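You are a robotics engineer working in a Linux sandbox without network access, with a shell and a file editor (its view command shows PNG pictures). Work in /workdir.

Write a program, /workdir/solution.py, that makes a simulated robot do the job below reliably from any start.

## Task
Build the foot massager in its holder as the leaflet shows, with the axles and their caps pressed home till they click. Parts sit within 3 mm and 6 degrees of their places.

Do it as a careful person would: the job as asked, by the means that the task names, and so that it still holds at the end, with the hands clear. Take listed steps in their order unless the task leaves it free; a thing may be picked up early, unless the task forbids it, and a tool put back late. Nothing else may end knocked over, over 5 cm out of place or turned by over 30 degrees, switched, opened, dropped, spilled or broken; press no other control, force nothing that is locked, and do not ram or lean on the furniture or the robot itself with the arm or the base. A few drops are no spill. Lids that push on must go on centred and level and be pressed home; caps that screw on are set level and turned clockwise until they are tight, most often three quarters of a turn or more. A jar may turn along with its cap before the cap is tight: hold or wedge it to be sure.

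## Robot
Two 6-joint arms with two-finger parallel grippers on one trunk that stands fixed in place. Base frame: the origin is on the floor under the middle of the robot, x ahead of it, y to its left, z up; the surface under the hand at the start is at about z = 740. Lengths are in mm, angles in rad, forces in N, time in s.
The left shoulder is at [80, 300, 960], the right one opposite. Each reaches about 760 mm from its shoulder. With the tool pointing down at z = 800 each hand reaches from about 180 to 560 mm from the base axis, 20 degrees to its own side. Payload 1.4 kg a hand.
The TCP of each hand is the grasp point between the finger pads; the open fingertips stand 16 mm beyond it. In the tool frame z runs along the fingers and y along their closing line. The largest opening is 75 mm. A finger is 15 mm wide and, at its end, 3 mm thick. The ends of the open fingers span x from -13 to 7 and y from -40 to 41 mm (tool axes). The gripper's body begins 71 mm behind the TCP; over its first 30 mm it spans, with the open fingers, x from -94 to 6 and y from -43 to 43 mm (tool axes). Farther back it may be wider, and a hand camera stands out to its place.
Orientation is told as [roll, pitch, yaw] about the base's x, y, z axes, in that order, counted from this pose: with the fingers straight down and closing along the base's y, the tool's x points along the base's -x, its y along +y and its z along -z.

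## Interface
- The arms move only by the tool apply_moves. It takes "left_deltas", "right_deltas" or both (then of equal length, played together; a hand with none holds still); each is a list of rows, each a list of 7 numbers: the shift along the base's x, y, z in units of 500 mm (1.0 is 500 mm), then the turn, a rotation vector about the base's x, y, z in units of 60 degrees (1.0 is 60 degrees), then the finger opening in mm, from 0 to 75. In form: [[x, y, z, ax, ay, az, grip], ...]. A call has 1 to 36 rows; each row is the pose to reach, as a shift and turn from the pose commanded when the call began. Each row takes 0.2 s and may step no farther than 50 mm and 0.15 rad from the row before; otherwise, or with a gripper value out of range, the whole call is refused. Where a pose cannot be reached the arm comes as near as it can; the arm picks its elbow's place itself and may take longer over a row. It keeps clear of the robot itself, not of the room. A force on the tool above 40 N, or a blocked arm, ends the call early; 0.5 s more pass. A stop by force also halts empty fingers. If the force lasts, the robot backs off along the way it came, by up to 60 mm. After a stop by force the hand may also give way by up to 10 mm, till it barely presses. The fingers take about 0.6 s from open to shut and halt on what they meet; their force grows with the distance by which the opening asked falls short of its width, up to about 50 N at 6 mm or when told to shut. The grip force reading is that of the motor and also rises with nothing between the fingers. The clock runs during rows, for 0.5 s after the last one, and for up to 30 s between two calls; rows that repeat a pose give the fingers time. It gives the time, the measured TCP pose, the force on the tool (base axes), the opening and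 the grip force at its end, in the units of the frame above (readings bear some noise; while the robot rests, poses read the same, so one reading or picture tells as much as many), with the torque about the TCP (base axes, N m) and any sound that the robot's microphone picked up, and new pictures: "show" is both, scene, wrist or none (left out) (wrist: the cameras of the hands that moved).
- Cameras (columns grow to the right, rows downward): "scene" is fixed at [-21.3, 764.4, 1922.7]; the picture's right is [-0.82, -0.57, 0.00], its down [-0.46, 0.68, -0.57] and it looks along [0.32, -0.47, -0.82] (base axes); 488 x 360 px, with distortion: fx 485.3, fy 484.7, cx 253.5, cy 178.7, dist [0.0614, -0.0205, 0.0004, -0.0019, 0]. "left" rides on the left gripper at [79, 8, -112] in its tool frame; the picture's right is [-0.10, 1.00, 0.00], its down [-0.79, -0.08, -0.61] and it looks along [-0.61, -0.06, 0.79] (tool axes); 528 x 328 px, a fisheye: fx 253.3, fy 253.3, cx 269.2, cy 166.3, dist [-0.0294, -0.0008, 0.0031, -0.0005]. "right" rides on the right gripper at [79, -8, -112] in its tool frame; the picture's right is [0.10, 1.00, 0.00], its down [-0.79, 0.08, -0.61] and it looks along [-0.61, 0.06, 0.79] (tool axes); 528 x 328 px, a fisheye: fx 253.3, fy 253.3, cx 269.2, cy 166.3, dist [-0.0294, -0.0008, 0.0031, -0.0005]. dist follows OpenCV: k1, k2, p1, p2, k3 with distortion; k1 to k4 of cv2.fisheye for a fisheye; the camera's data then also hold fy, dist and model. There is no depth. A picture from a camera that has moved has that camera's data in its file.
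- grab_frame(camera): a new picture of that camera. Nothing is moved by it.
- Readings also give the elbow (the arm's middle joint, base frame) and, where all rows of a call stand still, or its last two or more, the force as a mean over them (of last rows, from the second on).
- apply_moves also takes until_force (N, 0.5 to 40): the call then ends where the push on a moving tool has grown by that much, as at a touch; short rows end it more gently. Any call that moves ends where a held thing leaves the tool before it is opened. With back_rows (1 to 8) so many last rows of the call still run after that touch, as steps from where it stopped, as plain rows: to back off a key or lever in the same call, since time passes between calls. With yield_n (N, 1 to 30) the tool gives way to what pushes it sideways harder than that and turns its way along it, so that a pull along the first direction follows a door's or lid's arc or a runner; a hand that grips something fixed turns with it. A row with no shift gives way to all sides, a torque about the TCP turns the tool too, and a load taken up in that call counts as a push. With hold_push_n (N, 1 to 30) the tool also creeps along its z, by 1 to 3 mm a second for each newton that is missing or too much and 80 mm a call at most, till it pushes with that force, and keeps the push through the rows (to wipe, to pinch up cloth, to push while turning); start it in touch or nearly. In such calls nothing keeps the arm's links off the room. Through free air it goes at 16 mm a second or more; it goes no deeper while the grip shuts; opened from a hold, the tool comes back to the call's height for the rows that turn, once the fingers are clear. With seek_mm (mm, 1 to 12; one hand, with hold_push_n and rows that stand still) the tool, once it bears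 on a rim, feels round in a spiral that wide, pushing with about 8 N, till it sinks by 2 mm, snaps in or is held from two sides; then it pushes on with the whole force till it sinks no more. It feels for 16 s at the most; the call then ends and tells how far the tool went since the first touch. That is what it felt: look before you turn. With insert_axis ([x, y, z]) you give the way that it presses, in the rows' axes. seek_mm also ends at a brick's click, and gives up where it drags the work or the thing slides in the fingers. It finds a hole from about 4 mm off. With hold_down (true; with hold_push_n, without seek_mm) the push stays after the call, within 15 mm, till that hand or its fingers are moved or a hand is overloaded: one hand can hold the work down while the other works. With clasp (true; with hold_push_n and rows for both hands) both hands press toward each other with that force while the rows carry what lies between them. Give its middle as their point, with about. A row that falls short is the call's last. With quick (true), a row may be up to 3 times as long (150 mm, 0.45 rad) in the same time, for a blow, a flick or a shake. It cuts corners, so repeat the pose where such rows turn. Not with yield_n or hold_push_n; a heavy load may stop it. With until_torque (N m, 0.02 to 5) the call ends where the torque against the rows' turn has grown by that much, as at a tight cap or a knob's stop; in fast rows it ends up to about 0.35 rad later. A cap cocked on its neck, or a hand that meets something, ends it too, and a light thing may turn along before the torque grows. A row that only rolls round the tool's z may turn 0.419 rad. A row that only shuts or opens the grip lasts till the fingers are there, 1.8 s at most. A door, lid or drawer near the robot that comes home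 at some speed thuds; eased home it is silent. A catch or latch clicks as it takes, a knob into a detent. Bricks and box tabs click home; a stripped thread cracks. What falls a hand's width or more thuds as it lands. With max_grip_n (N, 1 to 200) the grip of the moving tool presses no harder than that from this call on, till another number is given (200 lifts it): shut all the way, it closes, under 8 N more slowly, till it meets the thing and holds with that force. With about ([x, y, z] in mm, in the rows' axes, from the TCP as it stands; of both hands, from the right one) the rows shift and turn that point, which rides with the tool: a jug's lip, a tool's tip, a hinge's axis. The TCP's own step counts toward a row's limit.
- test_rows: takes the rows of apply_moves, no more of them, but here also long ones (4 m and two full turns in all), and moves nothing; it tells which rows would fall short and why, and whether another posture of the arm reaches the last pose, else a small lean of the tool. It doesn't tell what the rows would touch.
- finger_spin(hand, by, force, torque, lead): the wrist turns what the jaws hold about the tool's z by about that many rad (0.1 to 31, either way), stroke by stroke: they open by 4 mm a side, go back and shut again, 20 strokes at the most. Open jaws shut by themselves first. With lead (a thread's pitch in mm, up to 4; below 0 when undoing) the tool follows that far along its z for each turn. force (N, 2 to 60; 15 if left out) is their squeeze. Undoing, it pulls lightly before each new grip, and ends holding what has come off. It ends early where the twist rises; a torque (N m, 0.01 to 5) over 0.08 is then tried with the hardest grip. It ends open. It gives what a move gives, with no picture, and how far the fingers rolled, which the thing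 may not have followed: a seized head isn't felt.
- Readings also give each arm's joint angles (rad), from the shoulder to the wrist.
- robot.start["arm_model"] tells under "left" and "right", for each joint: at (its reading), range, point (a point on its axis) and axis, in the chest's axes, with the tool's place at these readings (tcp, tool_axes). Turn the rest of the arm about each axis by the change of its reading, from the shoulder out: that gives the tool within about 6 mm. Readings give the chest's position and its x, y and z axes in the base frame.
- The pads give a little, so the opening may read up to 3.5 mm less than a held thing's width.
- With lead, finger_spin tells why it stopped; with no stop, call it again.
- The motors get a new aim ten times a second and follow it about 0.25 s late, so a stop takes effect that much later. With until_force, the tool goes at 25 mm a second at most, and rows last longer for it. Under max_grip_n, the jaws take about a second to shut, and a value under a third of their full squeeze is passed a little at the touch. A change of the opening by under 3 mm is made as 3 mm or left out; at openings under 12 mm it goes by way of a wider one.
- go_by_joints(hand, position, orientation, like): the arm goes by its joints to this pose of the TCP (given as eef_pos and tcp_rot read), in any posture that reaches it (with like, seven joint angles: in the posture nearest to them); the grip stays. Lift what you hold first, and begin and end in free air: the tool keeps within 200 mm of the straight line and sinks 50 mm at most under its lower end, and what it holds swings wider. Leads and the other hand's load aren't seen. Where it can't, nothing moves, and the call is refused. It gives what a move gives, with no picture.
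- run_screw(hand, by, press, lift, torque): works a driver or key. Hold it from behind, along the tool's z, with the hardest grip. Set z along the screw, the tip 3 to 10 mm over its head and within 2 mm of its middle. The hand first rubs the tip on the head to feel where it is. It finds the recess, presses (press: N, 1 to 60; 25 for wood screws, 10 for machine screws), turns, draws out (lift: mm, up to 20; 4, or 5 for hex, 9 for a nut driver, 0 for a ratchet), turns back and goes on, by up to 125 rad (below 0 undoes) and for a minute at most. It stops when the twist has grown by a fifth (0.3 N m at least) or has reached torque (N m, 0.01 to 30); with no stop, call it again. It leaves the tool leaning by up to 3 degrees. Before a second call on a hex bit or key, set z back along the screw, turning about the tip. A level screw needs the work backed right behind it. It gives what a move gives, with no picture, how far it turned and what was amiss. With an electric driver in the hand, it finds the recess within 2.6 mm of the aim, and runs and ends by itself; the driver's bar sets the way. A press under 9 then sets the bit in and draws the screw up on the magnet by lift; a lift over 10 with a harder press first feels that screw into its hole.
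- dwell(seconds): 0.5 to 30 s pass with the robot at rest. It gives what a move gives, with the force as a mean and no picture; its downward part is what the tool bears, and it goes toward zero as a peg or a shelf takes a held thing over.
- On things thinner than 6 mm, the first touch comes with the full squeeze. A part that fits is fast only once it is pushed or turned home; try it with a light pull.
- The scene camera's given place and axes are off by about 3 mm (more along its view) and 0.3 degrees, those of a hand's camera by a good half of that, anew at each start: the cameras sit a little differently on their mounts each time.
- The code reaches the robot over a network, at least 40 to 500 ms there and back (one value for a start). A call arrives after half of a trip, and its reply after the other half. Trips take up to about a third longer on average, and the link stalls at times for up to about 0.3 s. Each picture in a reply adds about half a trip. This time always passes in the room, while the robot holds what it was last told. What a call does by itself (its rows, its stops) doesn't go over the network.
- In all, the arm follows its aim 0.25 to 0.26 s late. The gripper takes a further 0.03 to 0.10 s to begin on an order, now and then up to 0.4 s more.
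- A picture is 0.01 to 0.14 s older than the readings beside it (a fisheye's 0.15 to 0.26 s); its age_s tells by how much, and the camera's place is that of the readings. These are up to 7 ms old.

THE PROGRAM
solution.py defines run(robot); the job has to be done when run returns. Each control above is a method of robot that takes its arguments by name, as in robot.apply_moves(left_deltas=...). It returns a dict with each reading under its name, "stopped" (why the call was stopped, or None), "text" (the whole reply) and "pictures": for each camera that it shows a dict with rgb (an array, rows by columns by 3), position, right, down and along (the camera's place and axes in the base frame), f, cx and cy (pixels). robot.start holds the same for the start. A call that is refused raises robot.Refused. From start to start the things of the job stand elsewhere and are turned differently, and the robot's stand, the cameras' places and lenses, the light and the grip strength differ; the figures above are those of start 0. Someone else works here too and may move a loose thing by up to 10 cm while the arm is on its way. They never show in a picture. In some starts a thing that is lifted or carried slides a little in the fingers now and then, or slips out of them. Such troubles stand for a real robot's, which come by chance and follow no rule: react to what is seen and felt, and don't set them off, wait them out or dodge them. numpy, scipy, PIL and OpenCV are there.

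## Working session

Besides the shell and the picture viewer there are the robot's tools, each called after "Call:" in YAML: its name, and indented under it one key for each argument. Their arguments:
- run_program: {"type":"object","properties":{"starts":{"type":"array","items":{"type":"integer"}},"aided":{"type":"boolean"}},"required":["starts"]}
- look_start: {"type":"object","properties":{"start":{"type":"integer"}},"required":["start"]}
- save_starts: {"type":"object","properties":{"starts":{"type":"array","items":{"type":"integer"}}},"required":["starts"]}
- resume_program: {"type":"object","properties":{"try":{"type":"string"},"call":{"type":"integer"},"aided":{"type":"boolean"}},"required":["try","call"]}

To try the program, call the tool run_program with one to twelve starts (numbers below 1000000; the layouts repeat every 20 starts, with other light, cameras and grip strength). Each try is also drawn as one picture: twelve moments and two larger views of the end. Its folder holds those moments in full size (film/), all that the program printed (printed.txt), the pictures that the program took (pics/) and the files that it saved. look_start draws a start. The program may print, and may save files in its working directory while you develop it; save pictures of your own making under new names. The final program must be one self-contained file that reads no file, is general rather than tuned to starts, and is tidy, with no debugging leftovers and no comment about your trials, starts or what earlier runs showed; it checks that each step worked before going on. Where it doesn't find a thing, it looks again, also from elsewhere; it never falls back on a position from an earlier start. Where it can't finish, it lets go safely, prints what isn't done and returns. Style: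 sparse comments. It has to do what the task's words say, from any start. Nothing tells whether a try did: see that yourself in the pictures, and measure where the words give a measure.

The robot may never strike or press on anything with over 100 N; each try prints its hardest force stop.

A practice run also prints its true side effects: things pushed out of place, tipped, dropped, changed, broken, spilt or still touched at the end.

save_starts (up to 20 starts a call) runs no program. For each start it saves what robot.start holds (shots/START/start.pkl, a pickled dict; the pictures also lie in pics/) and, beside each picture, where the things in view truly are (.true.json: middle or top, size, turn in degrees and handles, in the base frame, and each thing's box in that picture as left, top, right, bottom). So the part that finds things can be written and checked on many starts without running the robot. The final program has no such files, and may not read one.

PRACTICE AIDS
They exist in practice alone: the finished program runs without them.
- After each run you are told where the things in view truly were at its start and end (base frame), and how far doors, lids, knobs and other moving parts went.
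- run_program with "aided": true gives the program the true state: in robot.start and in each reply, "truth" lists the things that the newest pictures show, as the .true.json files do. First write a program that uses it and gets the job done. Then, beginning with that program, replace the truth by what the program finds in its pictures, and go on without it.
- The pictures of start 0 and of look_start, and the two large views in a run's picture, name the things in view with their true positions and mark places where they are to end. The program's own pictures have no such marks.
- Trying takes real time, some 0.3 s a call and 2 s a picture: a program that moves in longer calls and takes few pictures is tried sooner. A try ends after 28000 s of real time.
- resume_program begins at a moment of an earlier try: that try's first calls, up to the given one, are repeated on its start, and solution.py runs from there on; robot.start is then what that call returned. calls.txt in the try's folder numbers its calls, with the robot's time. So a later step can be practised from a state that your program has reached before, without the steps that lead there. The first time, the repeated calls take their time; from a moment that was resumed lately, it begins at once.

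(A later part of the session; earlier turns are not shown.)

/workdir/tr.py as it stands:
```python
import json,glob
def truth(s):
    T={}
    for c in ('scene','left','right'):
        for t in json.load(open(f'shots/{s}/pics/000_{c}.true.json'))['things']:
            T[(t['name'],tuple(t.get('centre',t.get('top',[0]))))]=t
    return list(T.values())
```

Call:
run_program:
  starts: [2]
  aided: true

```text
start 2: the program ran to its end; ended at 10 s after 7 calls; force stops 0; side effects: none; picture: runs/003_start2/film.png
truly, at the start (base frame, mm): ribbed roller middle [277.0, 190.0, 761.0], turned 111.0 degrees; knobbed roller middle [214.0, -158.0, 761.0], turned -95.0 degrees; ribbed roller middle [509.0, -26.0, 761.0], turned -156.0 degrees; knobbed roller middle [317.0, -273.0, 761.0], turned -161.0 degrees; ribbed roller middle [323.0, 265.0, 761.0], turned -100.0 degrees; knobbed roller middle [291.0, -122.0, 761.0], turned -23.0 degrees; middle rail middle [242.0, -3.0, 747.0], turned -91.0 degrees; knobbed roller middle [393.0, -406.0, 761.0], turned -62.0 degrees; ribbed roller middle [498.0, 39.0, 761.0], turned -167.0 degrees; knobbed roller middle [480.0, -89.0, 761.0], turned -10.0 degrees; ribbed roller middle [278.0, -350.0, 761.0], turned -133.0 degrees; knobbed roller middle [353.0, 404.0, 761.0], turned 93.0 degrees; ribbed roller middle [355.0, 207.0, 761.0], turned -2.0 degrees; end board middle [230.0, 378.0, 749.0], turned -90.0 degrees; wooden axle middle [462.0, -192.0, 860.0], turned -85.0 degrees; wooden axle middle [466.0, -240.0, 860.0], turned -85.0 degrees
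truly, at the end (base frame, mm): ribbed roller middle [277.0, 190.0, 761.0], turned 111.0 degrees; knobbed roller middle [214.0, -158.0, 761.0], turned -95.0 degrees; ribbed roller middle [509.0, -26.0, 761.0], turned -156.0 degrees; knobbed roller middle [317.0, -273.0, 761.0], turned -161.0 degrees; ribbed roller middle [323.0, 265.0, 761.0], turned -100.0 degrees; knobbed roller middle [291.0, -122.0, 761.0], turned -23.0 degrees; middle rail middle [242.0, -3.0, 747.0], turned -91.0 degrees; knobbed roller middle [393.0, -406.0, 761.0], turned -62.0 degrees; ribbed roller middle [498.0, 39.0, 761.0], turned -167.0 degrees; knobbed roller middle [480.0, -89.0, 761.0], turned -10.0 degrees; ribbed roller middle [278.0, -350.0, 761.0], turned -133.0 degrees; knobbed roller middle [353.0, 404.0, 761.0], turned 93.0 degrees; ribbed roller middle [355.0, 207.0, 761.0], turned -2.0 degrees; end board middle [230.0, 378.0, 749.0], turned -90.0 degrees; wooden axle middle [462.0, -192.0, 860.0], turned -85.0 degrees; wooden axle middle [466.0, -240.0, 860.0], turned -85.0 degrees
out the tool's z of: [2.618, -1.571]
chest position: [0.0, -0.1, 960.2]
chest axes: [[1.0, 0.0, 0.0], [0.0, 1.0, 0.0], [0.0, 0.0, 1.0]]
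dict_keys(['stopped', 'text', 'taken', 'truth', 'pictures']) taken
[{'name': 'ribbed roller', 'centre': [277.0, 190.0, 761.0], 'size': [38.0, 36.0, 42.0], 'yaw': 111.0, 'tilt': 0, 'foot_top_z': [740.0, 782.0]}, {'name': 'knobbed roller', 'centre': [214.0, -158.0, 761.0], 'size': [38.0, 36.0, 42.0], 'yaw': -95.0, 'tilt': 0, 'foot_top_z': [740.0, 782.0]}, {'name': 'ribbed roller', 'centre': [509.0, -26.0, 761.0], 'size': [38.0, 36.0, 42.0], 'yaw': -156.0, 'tilt': 0, 'foot_top_z': [740.0, 782.0]}, {'name': 'knobbed roller', 'centre': [317.0, -273.0, 761.0], 'size': [38.0, 36.0, 42.0], 'yaw': -161.0, 'tilt': 0, 'foot_top_z': [740.0, 782.0]}, {'name': 'ribbed roller', 'centre': [323.0, 265.0, 761.0], 'size': [38.0, 36.0, 42.0], 'yaw': -100.0, 'tilt': 0, 'foot_top_z': [740.0, 782.0]}, {'name': 'knobbed roller', 'centre': [291.0, -122.0, 761.0], 'size': [38.0, 36.0, 42.0], 'yaw': -23.0, 'tilt': 0, 'foot_top_z': [740.0, 782.0]}, {'name': 'middle rail', 'centre': [242.0, -3.0, 747.0], 'size': [150.0, 50.0, 14.0], 'yaw': -91.0, 'tilt': 0, 'foot_top_z': [740.0, 754.0]}, {'name': 'knobbed roller', 'centre': [393.0, -406.0, 761.0], 'size': [38.0, 36.0, 42.0], 'yaw': -62.0, 'tilt': 0, 'foot_top_z': [740.0, 782.0]}, {'name': 'ribbed roller', 'centre': [498.0, 39.0, 761.0], 'size': [38.0, 36.0, 42.0], 'yaw': -167.0, 'tilt': 0, 'foot_top_z': [740.0, 782.0]}, {'name': 'knobbed roller', 'centre': [480.0, -89.0, 761.0], 'size': [38.0, 36.0, 42.0], 'yaw': -10.0, 'tilt': 0, 'foot_top_z': [740.0, 782.0]}, {'name': 'ribbed roller', 'centre': [278.0, -350.0, 761.0], 'size': [38.0, 36.0, 42.0], 'yaw': -133.0, 'tilt': 0, 'foot_top_z': [740.0, 782.0]}, {'name': 'knobbed roller', 'centre': [353.0, 404.0, 761.0], 'size': [38.0, 36.0, 42.0], 'yaw': 93.0, 'tilt': 0, 'foot_top_z': [740.0, 782.0]}, {'name':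 'ribbed roller', 'centre': [355.0, 207.0, 761.0], 'size': [38.0, 36.0, 42.0], 'yaw': -2.0, 'tilt': 0, 'foot_top_z': [740.0, 782.0]}, {'name': 'end board', 'centre': [230.0, 378.0, 749.0], 'size': [150.0, 50.0, 18.0], 'yaw': -90.0, 'tilt': 0, 'foot_top_z': [740.0, 758.0]}, {'name': 'wooden axle', 'centre': [462.0, -192.0, 860.0], 'size': [10.0, 10.0, 224.0], 'yaw': -85.0, 'tilt': 0, 'foot_top_z': [748.0, 972.0]}, {'name': 'wooden axle', 'centre': [466.0, -240.0, 860.0], 'size': [10.0, 10.0, 224.0], 'yaw': -85.0, 'tilt': 0, 'foot_top_z': [748.0, 972.0]}]
```

```bash
cd /workdir; ls -R runs/003_start2; cat runs/003_start2/calls.txt; cut -c1-400 runs/003_start2/printed.txt | grep -v '^right_' | head -120
```

```text
runs/003_start2:
calls.txt
film
film.png
pics
printed.txt
solution.py

runs/003_start2/film:
00_0s.png
01_0s.png
02_4s.png
03_4s.png
04_4s.png
05_4s.png
06_10s.png
07_10s.png
08_10s.png
09_10s.png
10_10s.png
11_10s.png

runs/003_start2/pics:
000_left.json
000_left.png
000_right.json
000_right.png
000_scene.json
000_scene.png
002_left.json
002_left.png
002_scene.json
002_scene.png
003_left.json
003_left.png
004_left.json
004_left.png
005_left.json
005_left.png
006_left.json
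006_left.png
006_scene.json
006_scene.png
007_left.json
007_left.png
1 1.2 s apply_moves
2 3.6 s apply_moves
3 5.5 s apply_moves
4 6.7 s apply_moves
5 7.8 s apply_moves
6 9.5 s apply_moves
7 9.7 s grab_frame
dict_keys(['stopped', 'text', 'clock', 'left_eef_pos', 'left_tcp_rot', 'left_force', 'left_moment', 'left_gripper_width', 'left_grasp_force', 'left_joint angles', 'left_elbow', 'right_eef_pos', 'right_tcp_rot', 'right_force', 'right_moment', 'right_gripper_width', 'right_grasp_force', 'right_joint angles', 'right_elbow', 'chest position', 'chest axes', 'truth', 'pictures', 'arm_model'])
[{'name': 'ribbed roller', 'centre': [277.0, 190.0, 761.0], 'size': [38.0, 36.0, 42.0], 'yaw': 111.0, 'tilt': 0, 'foot_top_z': [740.0, 782.0]}, {'name': 'knobbed roller', 'centre': [214.0, -158.0, 761.0], 'size': [38.0, 36.0, 42.0], 'yaw': -95.0, 'tilt': 0, 'foot_top_z': [740.0, 782.0]}, {'name': 'ribbed roller', 'centre': [509.0, -26.0, 761.0], 'size': [38.0, 36.0, 42.0], 'yaw': -156.0, 'tilt': 0
['Refused', 'start']
CMD [250, -400, 1050] [0, 0, 0]
clock: 1.2
left_eef_pos: [288.6, 173.9, 997.5]
left_tcp_rot: [0.005, -0.018, -0.016]
left_force: [-0.9, 0.8, 0.1]
left_moment: [0.0, 0.0, -0.01]
left_gripper_width: 75.0
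left_grasp_force: 0.0
left_joint angles: [0.443, 0.098, 0.0, 1.651, 1.381, 1.583, 0.428]
left_elbow: [101.1, 280.2, 1222.9]
right hand out of reach, approached as far as the arm can: row 3 (row 3: joint 4 at its end (1 is at the shoulder); short by 20.0 mm and 0.0 rad)
right joints allow a turn about the tool's z of: [1.92, -1.047]
chest position: [0.0, -0.1, 960.2]
chest axes: [[1.0, 0.0, 0.0], [0.0, 1.0, 0.0], [0.0, 0.0, 1.0]]
CMD [450, 60, 950] [0, -20, 0]
clock: 3.6
left_eef_pos: [443.3, 66.0, 953.0]
left_tcp_rot: [0.001, -0.326, -0.016]
left_force: [-4.5, 2.4, -0.4]
left_mean force: [-4.17, 3.06, -1.61]
left_moment: [0.01, 0.05, -0.09]
left_gripper_width: 75.0
left_grasp_force: 0.0
left_joint angles: [0.562, 0.59, 0.0, 1.157, 1.115, 1.74, 0.522]
left_elbow: [200.9, 211.0, 1179.0]
left joints allow a turn about the tool's z of: [2.618, -1.396]
chest position: [0.0, -0.1, 960.2]
chest axes: [[1.0, 0.0, 0.0], [0.0, 1.0, 0.0], [0.0, 0.0, 1.0]]
dict_keys(['stopped', 'text', 'clock', 'left_eef_pos', 'left_tcp_rot', 'left_force', 'left_mean force', 'left_moment', 'left_gripper_width', 'left_grasp_force', 'left_joint angles', 'left_elbow', 'right_eef_pos', 'right_tcp_rot', 'right_force', 'right_mean force', 'right_moment', 'right_gripper_width', 'right_grasp_force', 'right_joint angles', 'right_elbow', "left joints allow a turn about the to
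[{'name': 'ribbed roller', 'centre': [277.0, 190.0, 761.0], 'size': [38.0, 36.0, 42.0], 'yaw': 111.0, 'tilt': 0, 'foot_top_z': [740.0, 782.0]}, {'name': 'knobbed roller', 'centre': [214.0, -158.0, 761.0], 'size': [38.0, 36.0, 42.0], 'yaw': -95.0, 'tilt': 0, 'foot_top_z': [740.0, 782.0]}, {'name': 'ribbed roller', 'centre': [509.0, -26.0, 761.0], 'size': [38.0, 36.0, 42.0], 'yaw': -156.0, 'tilt': 0
CMD [540, 120, 930] [0, -20, 0]
clock: 5.5
left_eef_pos: [541.2, 123.0, 938.6]
left_tcp_rot: [-0.003, -0.381, 0.021]
left_force: [-8.5, 3.1, -2.3]
left_mean force: [-8.12, 3.25, -2.63]
left_moment: [0.02, -0.07, 0.09]
left_gripper_width: 75.0
left_grasp_force: 0.0
left_joint angles: [0.367, 0.853, 0.0, 0.777, 1.154, 1.707, 0.361]
left_elbow: [263.9, 221.9, 1133.9]
left joints allow a turn about the tool's z of: [2.443, -1.745]
chest position: [0.0, -0.1, 960.2]
chest axes: [[1.0, 0.0, 0.0], [0.0, 1.0, 0.0], [0.0, 0.0, 1.0]]
CMD [540, 0, 930] [0, -20, 0]
clock: 6.7
left_eef_pos: [540.7, 76.5, 940.3]
left_tcp_rot: [-0.009, -0.375, -0.019]
left_force: [-5.1, 2.0, -0.1]
left_moment: [-0.02, -0.05, -0.09]
left_gripper_width: 75.0
left_grasp_force: 0.0
left_joint angles: [0.449, 1.077, 0.0, 0.346, 1.37, 1.716, 0.401]
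left_elbow: [288.0, 191.1, 1085.0]
left hand out of reach, approached as far as the arm can: row 2 (row 2: the arm can't take that pose from this posture; short by 18.0 mm and 0.0 rad)
left joints allow a turn about the tool's z of: [0.0, -1.571]
chest position: [0.0, -0.1, 960.2]
chest axes: [[1.0, 0.0, 0.0], [0.0, 1.0, 0.0], [0.0, 0.0, 1.0]]
CMD [420, 60, 900] [0, 20, 0]
clock: 7.8
left_eef_pos: [514.8, 93.0, 932.1]
left_tcp_rot: [-0.002, -0.23, -0.009]
left_force: [-2.3, 0.5, 0.8]
left_moment: [0.04, -0.1, -0.02]
left_gripper_width: 75.0
left_grasp_force: 0.0
left_joint angles: [0.422, 1.096, 0.0, 0.326, 1.506, 1.662, 0.405]
left_elbow: [291.9, 195.1, 1081.0]
left hand out of reach, approached as far as the arm can: row 2 (row 2: joint 4 at its end (1 is at the shoulder); short by 9.0 mm and 0.07 rad)
left joints allow a turn about the tool's z of: [0.175, -1.571]
chest position: [0.0, -0.1, 960.2]
chest axes: [[1.0, 0.0, 0.0], [0.0, 1.0, 0.0], [0.0, 0.0, 1.0]]
CMD [400, 60, 820] [0, 0, 0]
clock: 9.5
left_eef_pos: [471.8, 104.8, 813.7]
left_tcp_rot: [0.031, -0.452, -0.028]
left_force: [-0.3, 0.5, -2.3]
left_mean force: [2.6, -1.07, -2.01]
left_moment: [0.03, 0.11, -0.1]
left_gripper_width: 0.0
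left_grasp_force: 43.9
left_joint angles: [0.485, 0.642, 0.0, 1.669, 0.435, 1.792, 0.419]
left_elbow: [217.0, 217.1, 1171.9]
left joints allow a turn about the tool's z of: [2.618, -1.571]
chest position: [0.0, -0.1, 960.2]
chest axes: [[1.0, 0.0, 0.0], [0.0, 1.0, 0.0], [0.0, 0.0, 1.0]]
dict_keys(['stopped', 'text', 'taken', 'truth', 'pictures']) taken
[{'name': 'ribbed roller', 'centre': [277.0, 190.0, 761.0], 'size': [38.0, 36.0, 42.0], 'yaw': 111.0, 'tilt': 0, 'foot_top_z': [740.0, 782.0]}, {'name': 'knobbed roller', 'centre': [214.0, -158.0, 761.0], 'size': [38.0, 36.0, 42.0], 'yaw': -95.0, 'tilt': 0, 'foot_top_z': [740.0, 782.0]}, {'name': 'ribbed roller', 'centre': [509.0, -26.0, 761.0], 'size': [38.0, 36.0, 42.0], 'yaw': -156.0, 'tilt': 0
```

```bash
cd /workdir; cat > mont.py <<'E'
import sys,cv2,numpy as np,os
def mont(files,out,cols=2,scale=1.5):
    ims=[]
    for f in files:
        im=cv2.imread(f) if isinstance(f,str) else f
        if scale!=1: im=cv2.resize(im,None,fx=scale,fy=scale,interpolation=cv2.INTER_CUBIC if scale>1 else cv2.INTER_AREA)
        if isinstance(f,str): cv2.putText(im,os.path.basename(f)[:-4],(5,15),0,.5,(0,255,0),1)
        ims.append(im)
    h=max(i.shape[0] for i in ims); w=max(i.shape[1] for i in ims)
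    rows=(len(ims)+cols-1)//cols
    M=np.zeros((rows*h,cols*w,3),np.uint8)
    for k,i in enumerate(ims): M[k//cols*h:k//cols*h+i.shape[0],k%cols*w:k%cols*w+i.shape[1]]=i
    cv2.imwrite(out,M)
if __name__=='__main__':
    mont(sys.argv[4:],sys.argv[1],int(sys.argv[2]),float(sys.argv[3]))
E
python3 mont.py v/a.png 2 1.5 runs/003_start2/pics/00{2,3,5,6}_left.png
```

```text
(no output)
```

View /workdir/v/a.png

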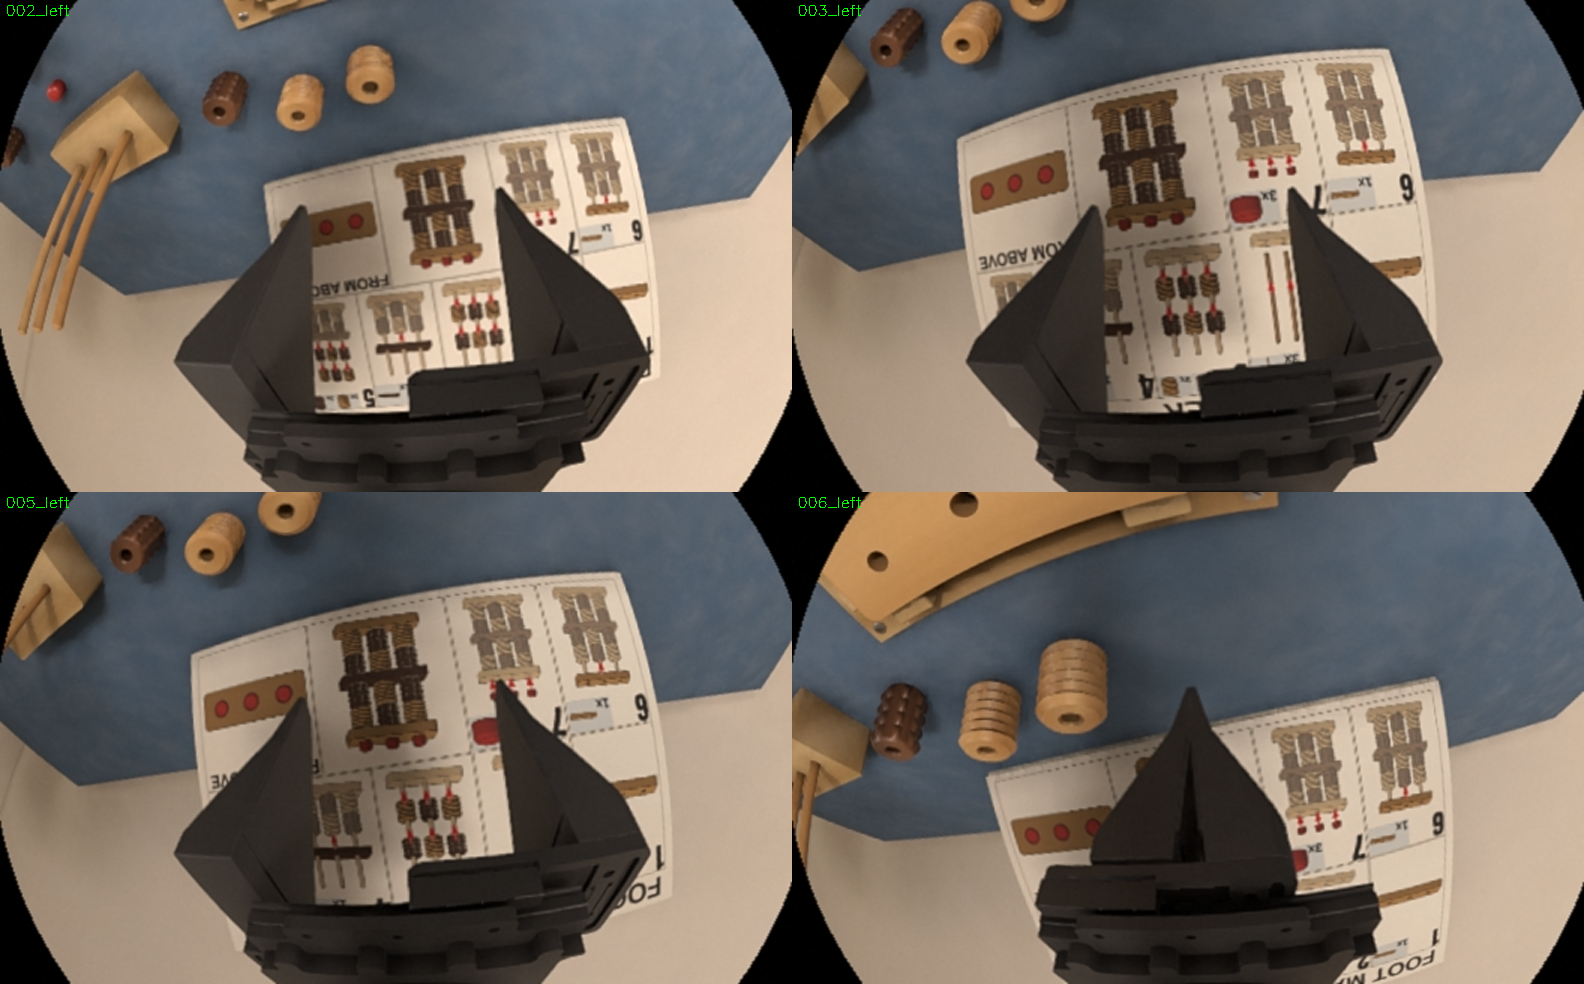

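View /workdir/runs/003_start2/film.png

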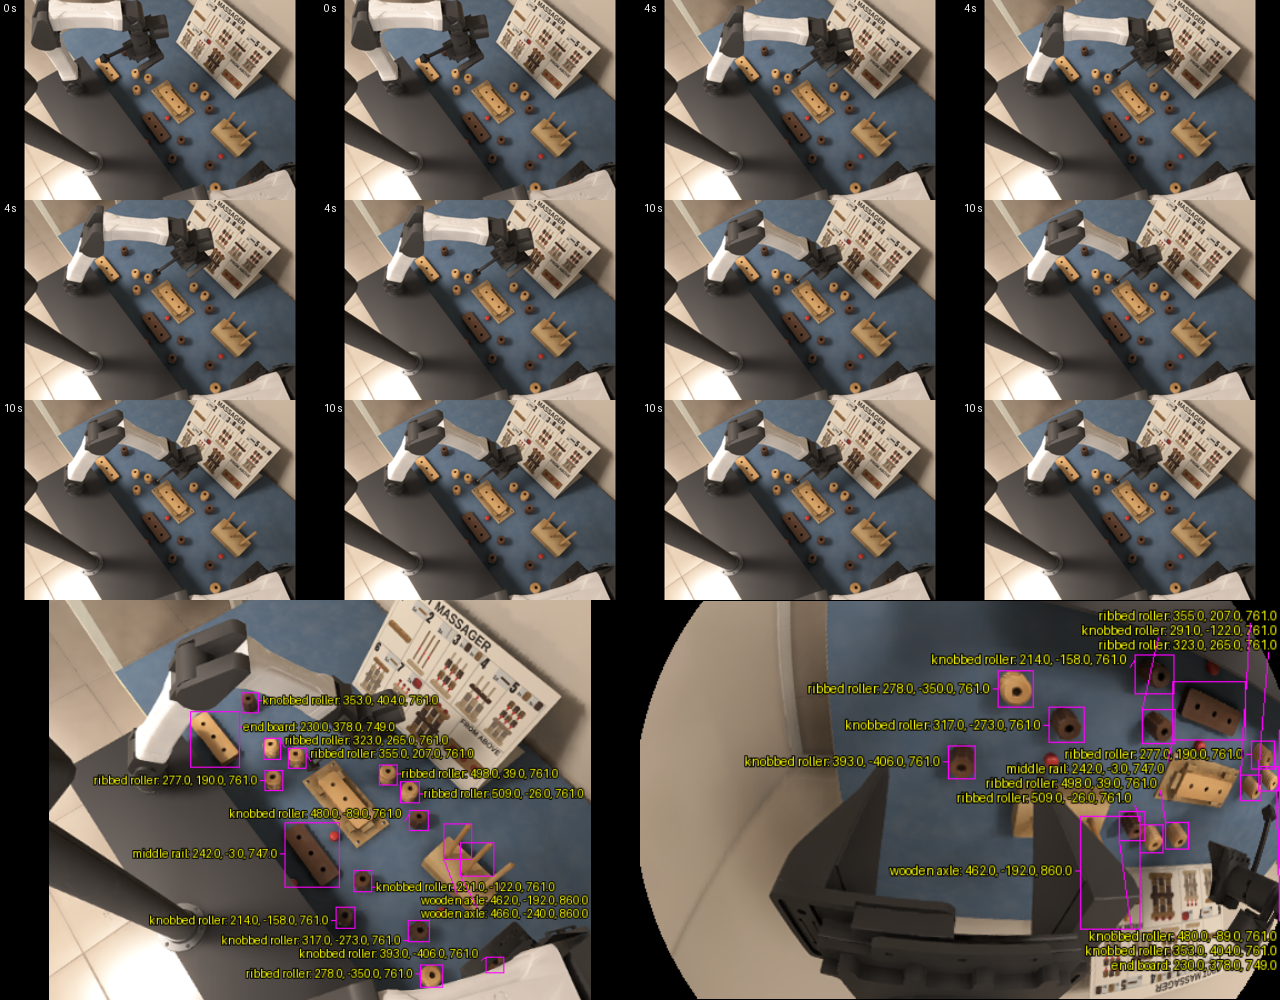

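```bash
cd /workdir; python3 -c "
import cv2,numpy as np
a=cv2.imread('runs/003_start2/pics/003_left.png')[20:290,100:440][::-1,::-1]
b=cv2.imread('runs/003_start2/pics/002_left.png')[60:290,160:450][::-1,::-1]
a=cv2.resize(a,None,fx=3.5,fy=3.5,interpolation=cv2.INTER_CUBIC)
cv2.imwrite('v/a.png',a)
"
```

```text
(no output)
```

View /workdir/v/a.png

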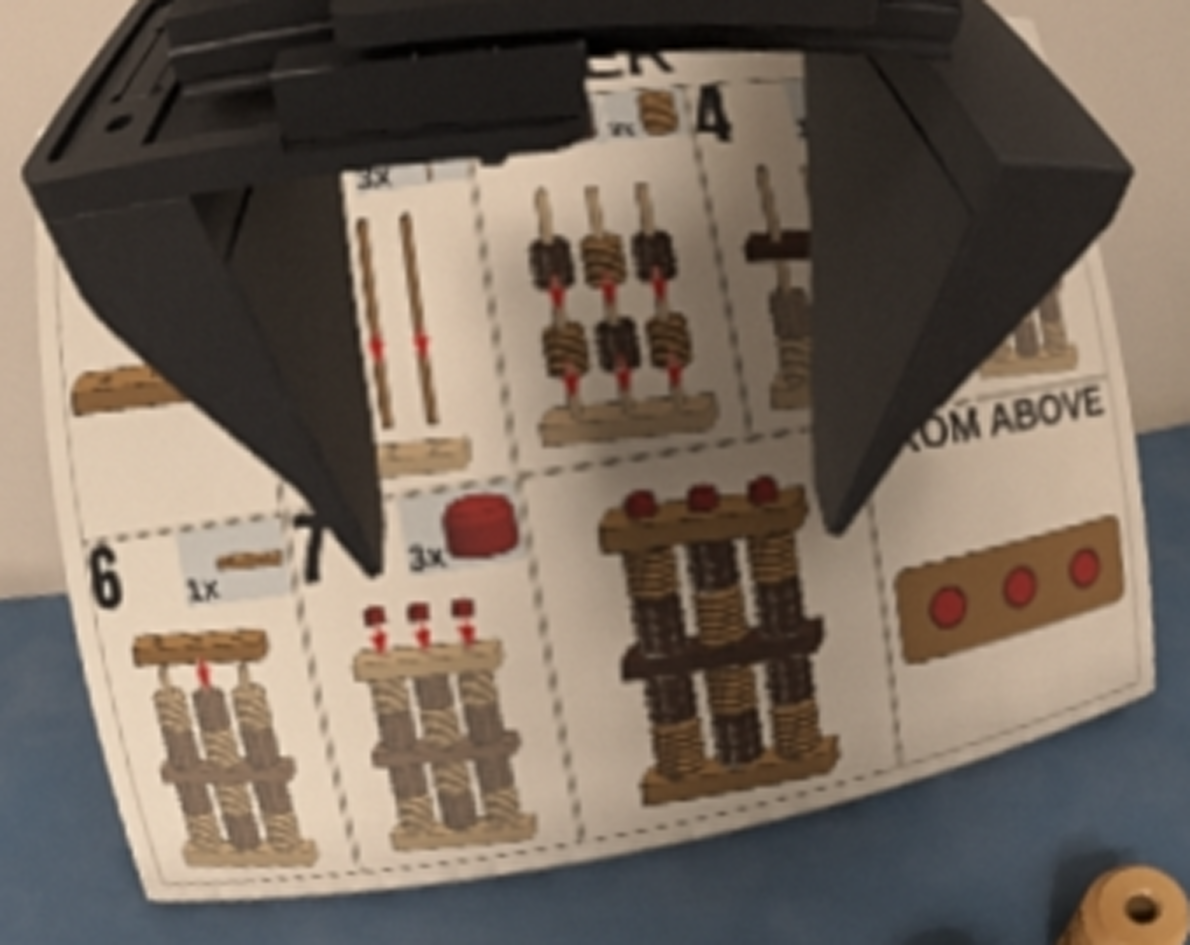

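View /workdir/v/m2.png

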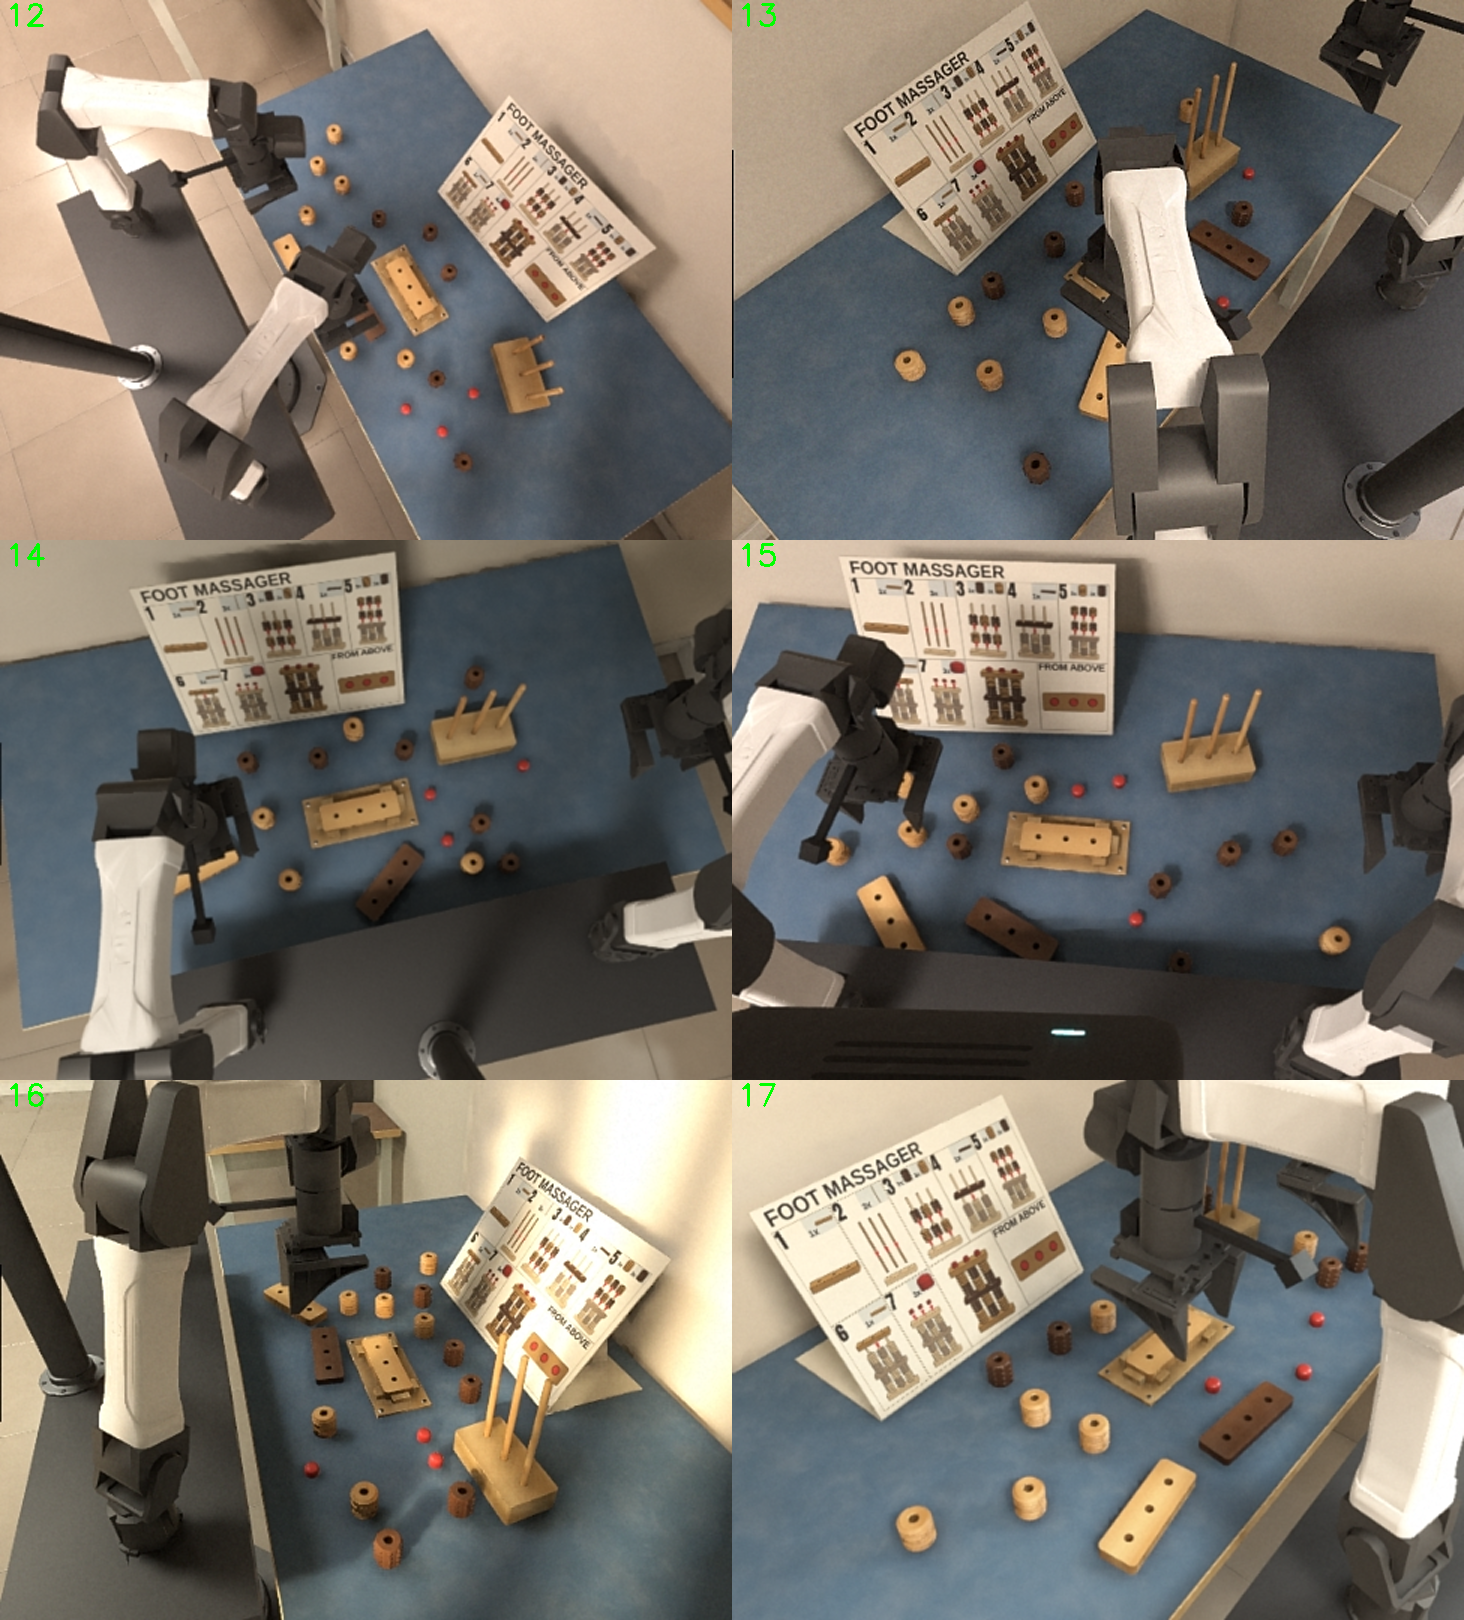

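```bash
cd /workdir
python3 -c "
import pickle,numpy as np
from scipy.spatial.transform import Rotation as Rot
np.set_printoptions(precision=3,suppress=True)
for s in (0,1,5,7):
  d=pickle.load(open(f'shots/{s}/start.pkl','rb'))
  for side in ('left','right'):
    m=d['arm_model'][side]
    at=np.array(m['at']);P=np.array(m['point']);A=np.array(m['axis'])
    q0=np.array([0,0,0,np.pi/2,np.pi/2,np.pi/2,0])
    R=np.eye(3);t=np.zeros(3);out=[]
    for i in range(7):
        if i==2: continue
        a=A[i]/np.linalg.norm(A[i])
        out.append((R@P[i]+t,R@a))
        Q=Rot.from_rotvec(a*(q0[i]-at[i])).as_matrix()
        t=t+R@(P[i]-Q@P[i]);R=R@Q
    print(s,side,[ (list(np.round(p,1).tolist()),np.round(a,3).tolist()) for p,a in out],R@m['tcp']+t,(R@np.array(m['tool_axes']).T).round(3).tolist())
"
```

```text
0 left [([60.0, 300.0, -40.9], [0.0, 0.0, -1.0]), ([80.0, 300.0, -0.0], [-0.0, 1.0, 0.0]), ([80.0, 300.0, 264.0], [-0.0, 1.0, 0.0]), ([324.9, 300.0, 324.0], [-0.0, 1.0, 0.0]), ([364.5, 300.0, 250.0], [1.0, 0.0, -0.0]), ([324.9, 300.0, 214.7], [0.0, -0.0, 1.0])] [281.022 300.049  83.723] [[-1.0, 0.0, -0.0], [0.0, 1.0, 0.0], [0.0, 0.0, -1.0]]
0 right [([60.0, -300.0, -40.9], [0.0, 0.0, 1.0]), ([79.9, -300.0, 0.0], [0.0, 1.0, 0.0]), ([80.0, -300.0, 264.0], [0.0, 1.0, -0.0]), ([325.0, -300.0, 324.0], [0.0, 1.0, 0.0]), ([364.5, -300.0, 250.0], [-1.0, 0.0, -0.0]), ([325.1, -300.0, 214.7], [0.0, -0.0, -1.0])] [ 281.031 -299.968   83.688] [[-1.0, 0.0, 0.0], [0.0, 1.0, -0.0], [-0.0, -0.0, -1.0]]
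1 left [([60.0, 300.0, -40.9], [0.0, 0.0, -1.0]), ([80.0, 300.0, 0.0], [-0.0, 1.0, 0.0]), ([80.0, 300.0, 264.0], [-0.0, 1.0, -0.0]), ([325.0, 300.0, 324.0], [-0.0, 1.0, -0.0]), ([364.5, 300.0, 250.1], [1.0, -0.0, -0.0]), ([325.0, 300.0, 214.7], [-0.0, -0.0, 1.0])] [280.979 299.991  83.694] [[-1.0, -0.0, 0.0], [-0.0, 1.0, 0.0], [-0.0, -0.0, -1.0]]
1 right [([60.0, -300.0, -40.9], [0.0, 0.0, 1.0]), ([80.0, -300.0, 0.0], [-0.0, 1.0, 0.0]), ([80.0, -300.0, 264.0], [-0.0, 1.0, 0.0]), ([325.0, -300.0, 324.0], [-0.0, 1.0, 0.0]), ([364.5, -300.0, 250.0], [-1.0, 0.0, -0.0]), ([325.0, -300.0, 214.8], [-0.0, -0.0, -1.0])] [ 280.954 -300.016   83.663] [[-1.0, 0.0, -0.0], [0.0, 1.0, -0.0], [0.0, -0.0, -1.0]]
5 left [([60.0, 300.0, -40.9], [0.0, 0.0, -1.0]), ([80.0, 300.0, 0.0], [-0.0, 1.0, 0.0]), ([80.0, 299.9, 264.0], [-0.0, 1.0, -0.0]), ([325.0, 300.0, 324.0], [-0.0, 1.0, 0.0]), ([364.6, 300.0, 250.0], [1.0, 0.0, 0.0]), ([325.1, 300.0, 214.8], [-0.0, -0.0, 1.0])] [281.045 300.039  83.748] [[-1.0, -0.0, 0.0], [-0.0, 1.0, 0.0], [0.0, -0.0, -1.0]]
5 right [([60.0, -300.0, -40.9], [0.0, 0.0, 1.0]), ([80.0, -299.9, 0.0], [0.0, 1.0, 0.0]), ([79.9, -300.0, 264.0], [0.0, 1.0, 0.0]), ([324.9, -300.0, 324.1], [0.0, 1.0, 0.0]), ([364.4, -300.0, 250.0], [-1.0, 0.0, -0.0]), ([325.0, -300.0, 214.7], [0.0, 0.0, -1.0])] [ 280.985 -299.942   83.669] [[-1.0, 0.0, 0.0], [0.0, 1.0, 0.0], [-0.0, 0.0, -1.0]]
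7 left [([60.0, 300.0, -40.9], [0.0, 0.0, -1.0]), ([80.0, 300.0, 0.0], [0.0, 1.0, 0.0]), ([80.0, 300.0, 264.0], [0.0, 1.0, 0.0]), ([325.0, 299.9, 324.0], [0.0, 1.0, 0.0]), ([364.5, 300.0, 250.0], [1.0, -0.0, 0.0]), ([325.0, 300.0, 214.7], [0.0, -0.0, 1.0])] [281.013 299.944  83.716] [[-1.0, 0.0, -0.0], [0.0, 1.0, 0.0], [-0.0, 0.0, -1.0]]
7 right [([60.0, -300.0, -40.9], [0.0, 0.0, 1.0]), ([80.0, -300.0, 0.0], [0.0, 1.0, 0.0]), ([80.1, -300.0, 264.0], [0.0, 1.0, -0.0]), ([325.0, -299.9, 324.0], [0.0, 1.0, 0.0]), ([364.5, -300.0, 250.0], [-1.0, 0.0, -0.0]), ([325.0, -300.0, 214.7], [0.0, -0.0, -1.0])] [ 281.027 -300.011   83.708] [[-1.0, -0.0, 0.0], [0.0, 1.0, -0.0], [-0.0, 0.0, -1.0]]
```

```bash
cd /workdir; cat > kin.py <<'E'
import numpy as np
from scipy.spatial.transform import Rotation as Rot
DOWN=np.diag([-1.,1,-1])
SIGN={'left':-1.,'right':1.}
LO=np.array([-2.583,-1.536,.035,-1.536,.035,-2.059]); HI=np.array([3.019,2.059,3.054,1.536,3.107,2.059])
def rx(a): c,s=np.cos(a),np.sin(a); return np.array([[1,0,0],[0,c,-s],[0,s,c]])
def ry(a): c,s=np.cos(a),np.sin(a); return np.array([[c,0,s],[0,1,0],[-s,0,c]])
def rz(a): c,s=np.cos(a),np.sin(a); return np.array([[c,-s,0],[s,c,0],[0,0,1]])
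def rv(w): return Rot.from_rotvec(w).as_matrix()
def lg(R): return Rot.from_matrix(R).as_rotvec()
def chain(side,q):
    s=SIGN[side]
    p0=np.array([60,-300*s,960.]); R1=rz(s*q[0]); p1=p0+R1@[20,0,0]
    R2=R1@ry(q[1]); p2=p1+R2@[0,0,264]
    R3=R2@ry(q[2]-np.pi/2); p3=p2+R3@[245,0,60]
    R4=R3@ry(q[3]-np.pi/2); p4=p3+R4@[0,0,-74]
    R5=R4@rx(-s*(q[4]-np.pi/2)); R=R5@rz(-s*q[5])@DOWN
    p=p4+R@[44,0,166.3]
    return p,R,np.array([p0,p1,p2,p3,p4,p4]),np.array([[0,0,s],R1[:,1],R1[:,1],R1[:,1],-s*R4[:,0],-s*R5[:,2]])
def fk(side,q): return chain(side,q)[:2]
def jac(side,q):
    p,R,P,A=chain(side,q); return np.vstack([np.cross(A,p-P).T,A.T])
def ik(side,p,R):
    s=SIGN[side]
    w=p-R@[44,0,166.3]-[60,-300*s,960]
    a=np.arctan2(w[1],w[0]); M=rz(-a)@R@DOWN
    b=np.arctan2(M[0,2],M[2,2]); c=-np.arcsin(np.clip(M[1,2],-1,1)); d=np.arctan2(M[1,0],M[1,1])
    u=np.hypot(w[0],w[1])-20+74*np.sin(b); v=w[2]+74*np.cos(b)
    L=np.hypot(245,60); r=np.hypot(u,v); k=(r*r-264**2-L*L)/(2*264*L)
    if abs(k)>=1: return None
    e=np.arccos(k); q2=np.arctan2(u,v)-np.arctan2(L*np.sin(e),264+L*k); q3=e+np.arctan2(60,245)
    return np.array([s*a,q2,q3,b+np.pi-q2-q3,np.pi/2-s*c,-s*d])
def margin(side,p,R):
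    q=ik(side,np.array(p,float),R)
    if q is None: return -1
    return min((q-LO).min(),(HI-q).min(),q[2]-.24-.2)
def tool(yaw,tilt): return rz(np.radians(yaw))@ry(-np.radians(tilt))@DOWN
E
python3 -c "
from kin import *
import pickle
np.set_printoptions(precision=3,suppress=True,linewidth=200)
for s in (1,5):
  d=pickle.load(open(f'shots/{s}/start.pkl','rb'))
  for side in ('left','right'):
    q=np.delete(d['arm_model'][side]['at'],2); p,R=fk(side,q)
    Rm=Rot.from_euler('xyz',d[side+'_tcp_rot']).as_matrix()@DOWN
    print(p,d[side+'_eef_pos'],lg(R@Rm.T),ik(side,p,R)-q)
for z in (765,800,900,1000,1020,1050):
  for t in (0,10,20,30,40,50,60):
    rs=[r for r in range(80,900,5) if margin('right',[60+r,-300,z],tool(0,t))>.06]
    print(z,t,(min(rs),max(rs)) if rs else None,end=' | ')
  print()
"
```

```text
[323.415 232.212 997.514] [323.6, 232.1, 997.4] [ 0.001 -0.     0.   ] [ 0.  0. -0.  0.  0.  0.]
[263.644 -61.003 998.427] [263.8, -60.9, 998.4] [-0.001 -0.    -0.001] [-0. -0.  0. -0.  0. -0.]
[295.069 330.256 997.253] [295.1, 330.3, 997.3] [ 0.    -0.001 -0.001] [-0.  0.  0.  0.  0. -0.]
[ 400.581 -303.555  883.697] [400.5, -303.4, 883.8] [0.001 0.001 0.   ] [-0. -0. -0.  0.  0. -0.]
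765 0 (80, 485) | 765 10 (110, 525) | 765 20 (150, 570) | 765 30 (200, 610) | 765 40 (240, 650) | 765 50 (280, 685) | 765 60 (320, 715) | 
800 0 (80, 480) | 800 10 (80, 520) | 800 20 (120, 565) | 800 30 (175, 605) | 800 40 (230, 645) | 800 50 (275, 685) | 800 60 (310, 715) | 
900 0 (80, 445) | 900 10 (80, 495) | 900 20 (80, 535) | 900 30 (80, 580) | 900 40 (100, 625) | 900 50 (145, 670) | 900 60 (185, 705) | 
1000 0 (125, 325) | 1000 10 (95, 420) | 1000 20 (80, 485) | 1000 30 (80, 535) | 1000 40 (80, 585) | 1000 50 (100, 630) | 1000 60 (130, 675) | 
1020 0 (215, 235) | 1020 10 (120, 395) | 1020 20 (95, 470) | 1020 30 (80, 520) | 1020 40 (80, 570) | 1020 50 (100, 620) | 1020 60 (125, 665) | 
1050 0 None | 1050 10 (190, 325) | 1050 20 (125, 440) | 1050 30 (95, 500) | 1050 40 (80, 550) | 1050 50 (100, 605) | 1050 60 (125, 650) | 
```

```bash
cd /workdir; cat > cam.py <<'E'
import numpy as np, cv2, pickle
class Cam:
    def __init__(s,pic):
        s.rgb=pic['rgb']; s.p=np.array(pic['position'],float)
        R=np.array([pic['right'],pic['down'],pic['along']],float).T
        U,_,V=np.linalg.svd(R); s.R=U@V
        s.f=np.array([pic['f'],pic.get('fy',pic['f'])]); s.c=np.array([pic['cx'],pic['cy']]); s.k=np.array(pic.get('dist',[0]*5),float); s.fish=pic.get('model')=='fisheye'
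    def pix(s,v):
        if s.fish:
            r=np.hypot(v[...,0],v[...,1])+1e-9; t=np.arctan2(r,v[...,2]); t2=t*t; k=s.k
            d=t*(1+t2*(k[0]+t2*(k[1]+t2*(k[2]+t2*k[3]))))
            return v[...,:2]*(d/r)[...,None]*s.f+s.c
        z=np.maximum(v[...,2],1e-3); x=np.clip(v[...,0]/z,-1.3,1.3); y=np.clip(v[...,1]/z,-1.3,1.3); r=x*x+y*y; k=s.k
        g=1+r*(k[0]+r*(k[1]+r*k[4]))
        return np.stack([x*g+2*k[2]*x*y+k[3]*(r+2*x*x),y*g+k[2]*(r+2*y*y)+2*k[3]*x*y],-1)*s.f+s.c
    def proj(s,P): return s.pix((np.asarray(P,float)-s.p)@s.R)
    def local(s,uv):
        m=(np.asarray(uv,float)-s.c)/s.f
        if s.fish:
            d=np.hypot(m[...,0],m[...,1])+1e-9; t=d.copy(); k=s.k
            for _ in range(6): t2=t*t; t=d/(1+t2*(k[0]+t2*(k[1]+t2*(k[2]+t2*k[3]))))
            return np.concatenate([m*(np.sin(t)/d)[...,None],np.cos(t)[...,None]],-1)
        v=np.concatenate([m,np.ones(m.shape[:-1]+(1,))],-1)
        for _ in range(6): v[...,:2]+=(uv-s.pix(v))/s.f
        return v/np.linalg.norm(v,axis=-1,keepdims=True)
    def ray(s,uv): return s.local(uv)@s.R.T
    def hit(s,uv,z):
        d=s.ray(uv); return s.p+d*((z-s.p[2])/d[...,2])[...,None]
    def sample(s,P,img=None):
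        uv=s.proj(P).astype(np.float32)
        return cv2.remap(s.rgb if img is None else img,uv[...,0],uv[...,1],cv2.INTER_CUBIC)
def shot(s): return pickle.load(open(f'shots/{s}/start.pkl','rb'))
E
python3 -c "
from cam import *
from mont import mont
ims=[]
for s in range(20):
    c=Cam(shot(s)['pictures']['scene'])
    X,Y=np.meshgrid(np.arange(950,50,-3.),np.arange(700,-750,-3.),indexing='ij')
    im=c.sample(np.stack([X,Y,X*0+760],-1))[:,:,::-1].copy()
    for sy in (300,-300):
        for r,col in ((520,(0,255,0)),(600,(0,255,255))): cv2.circle(im,(int((700-sy)/3),int((950-60)/3)),r//3,col,1)
    cv2.putText(im,str(s),(5,25),0,1,(0,255,0),2)
    ims.append(im)
mont(ims,'v/a.png',4,1)
"
```

```text
(no output)
```

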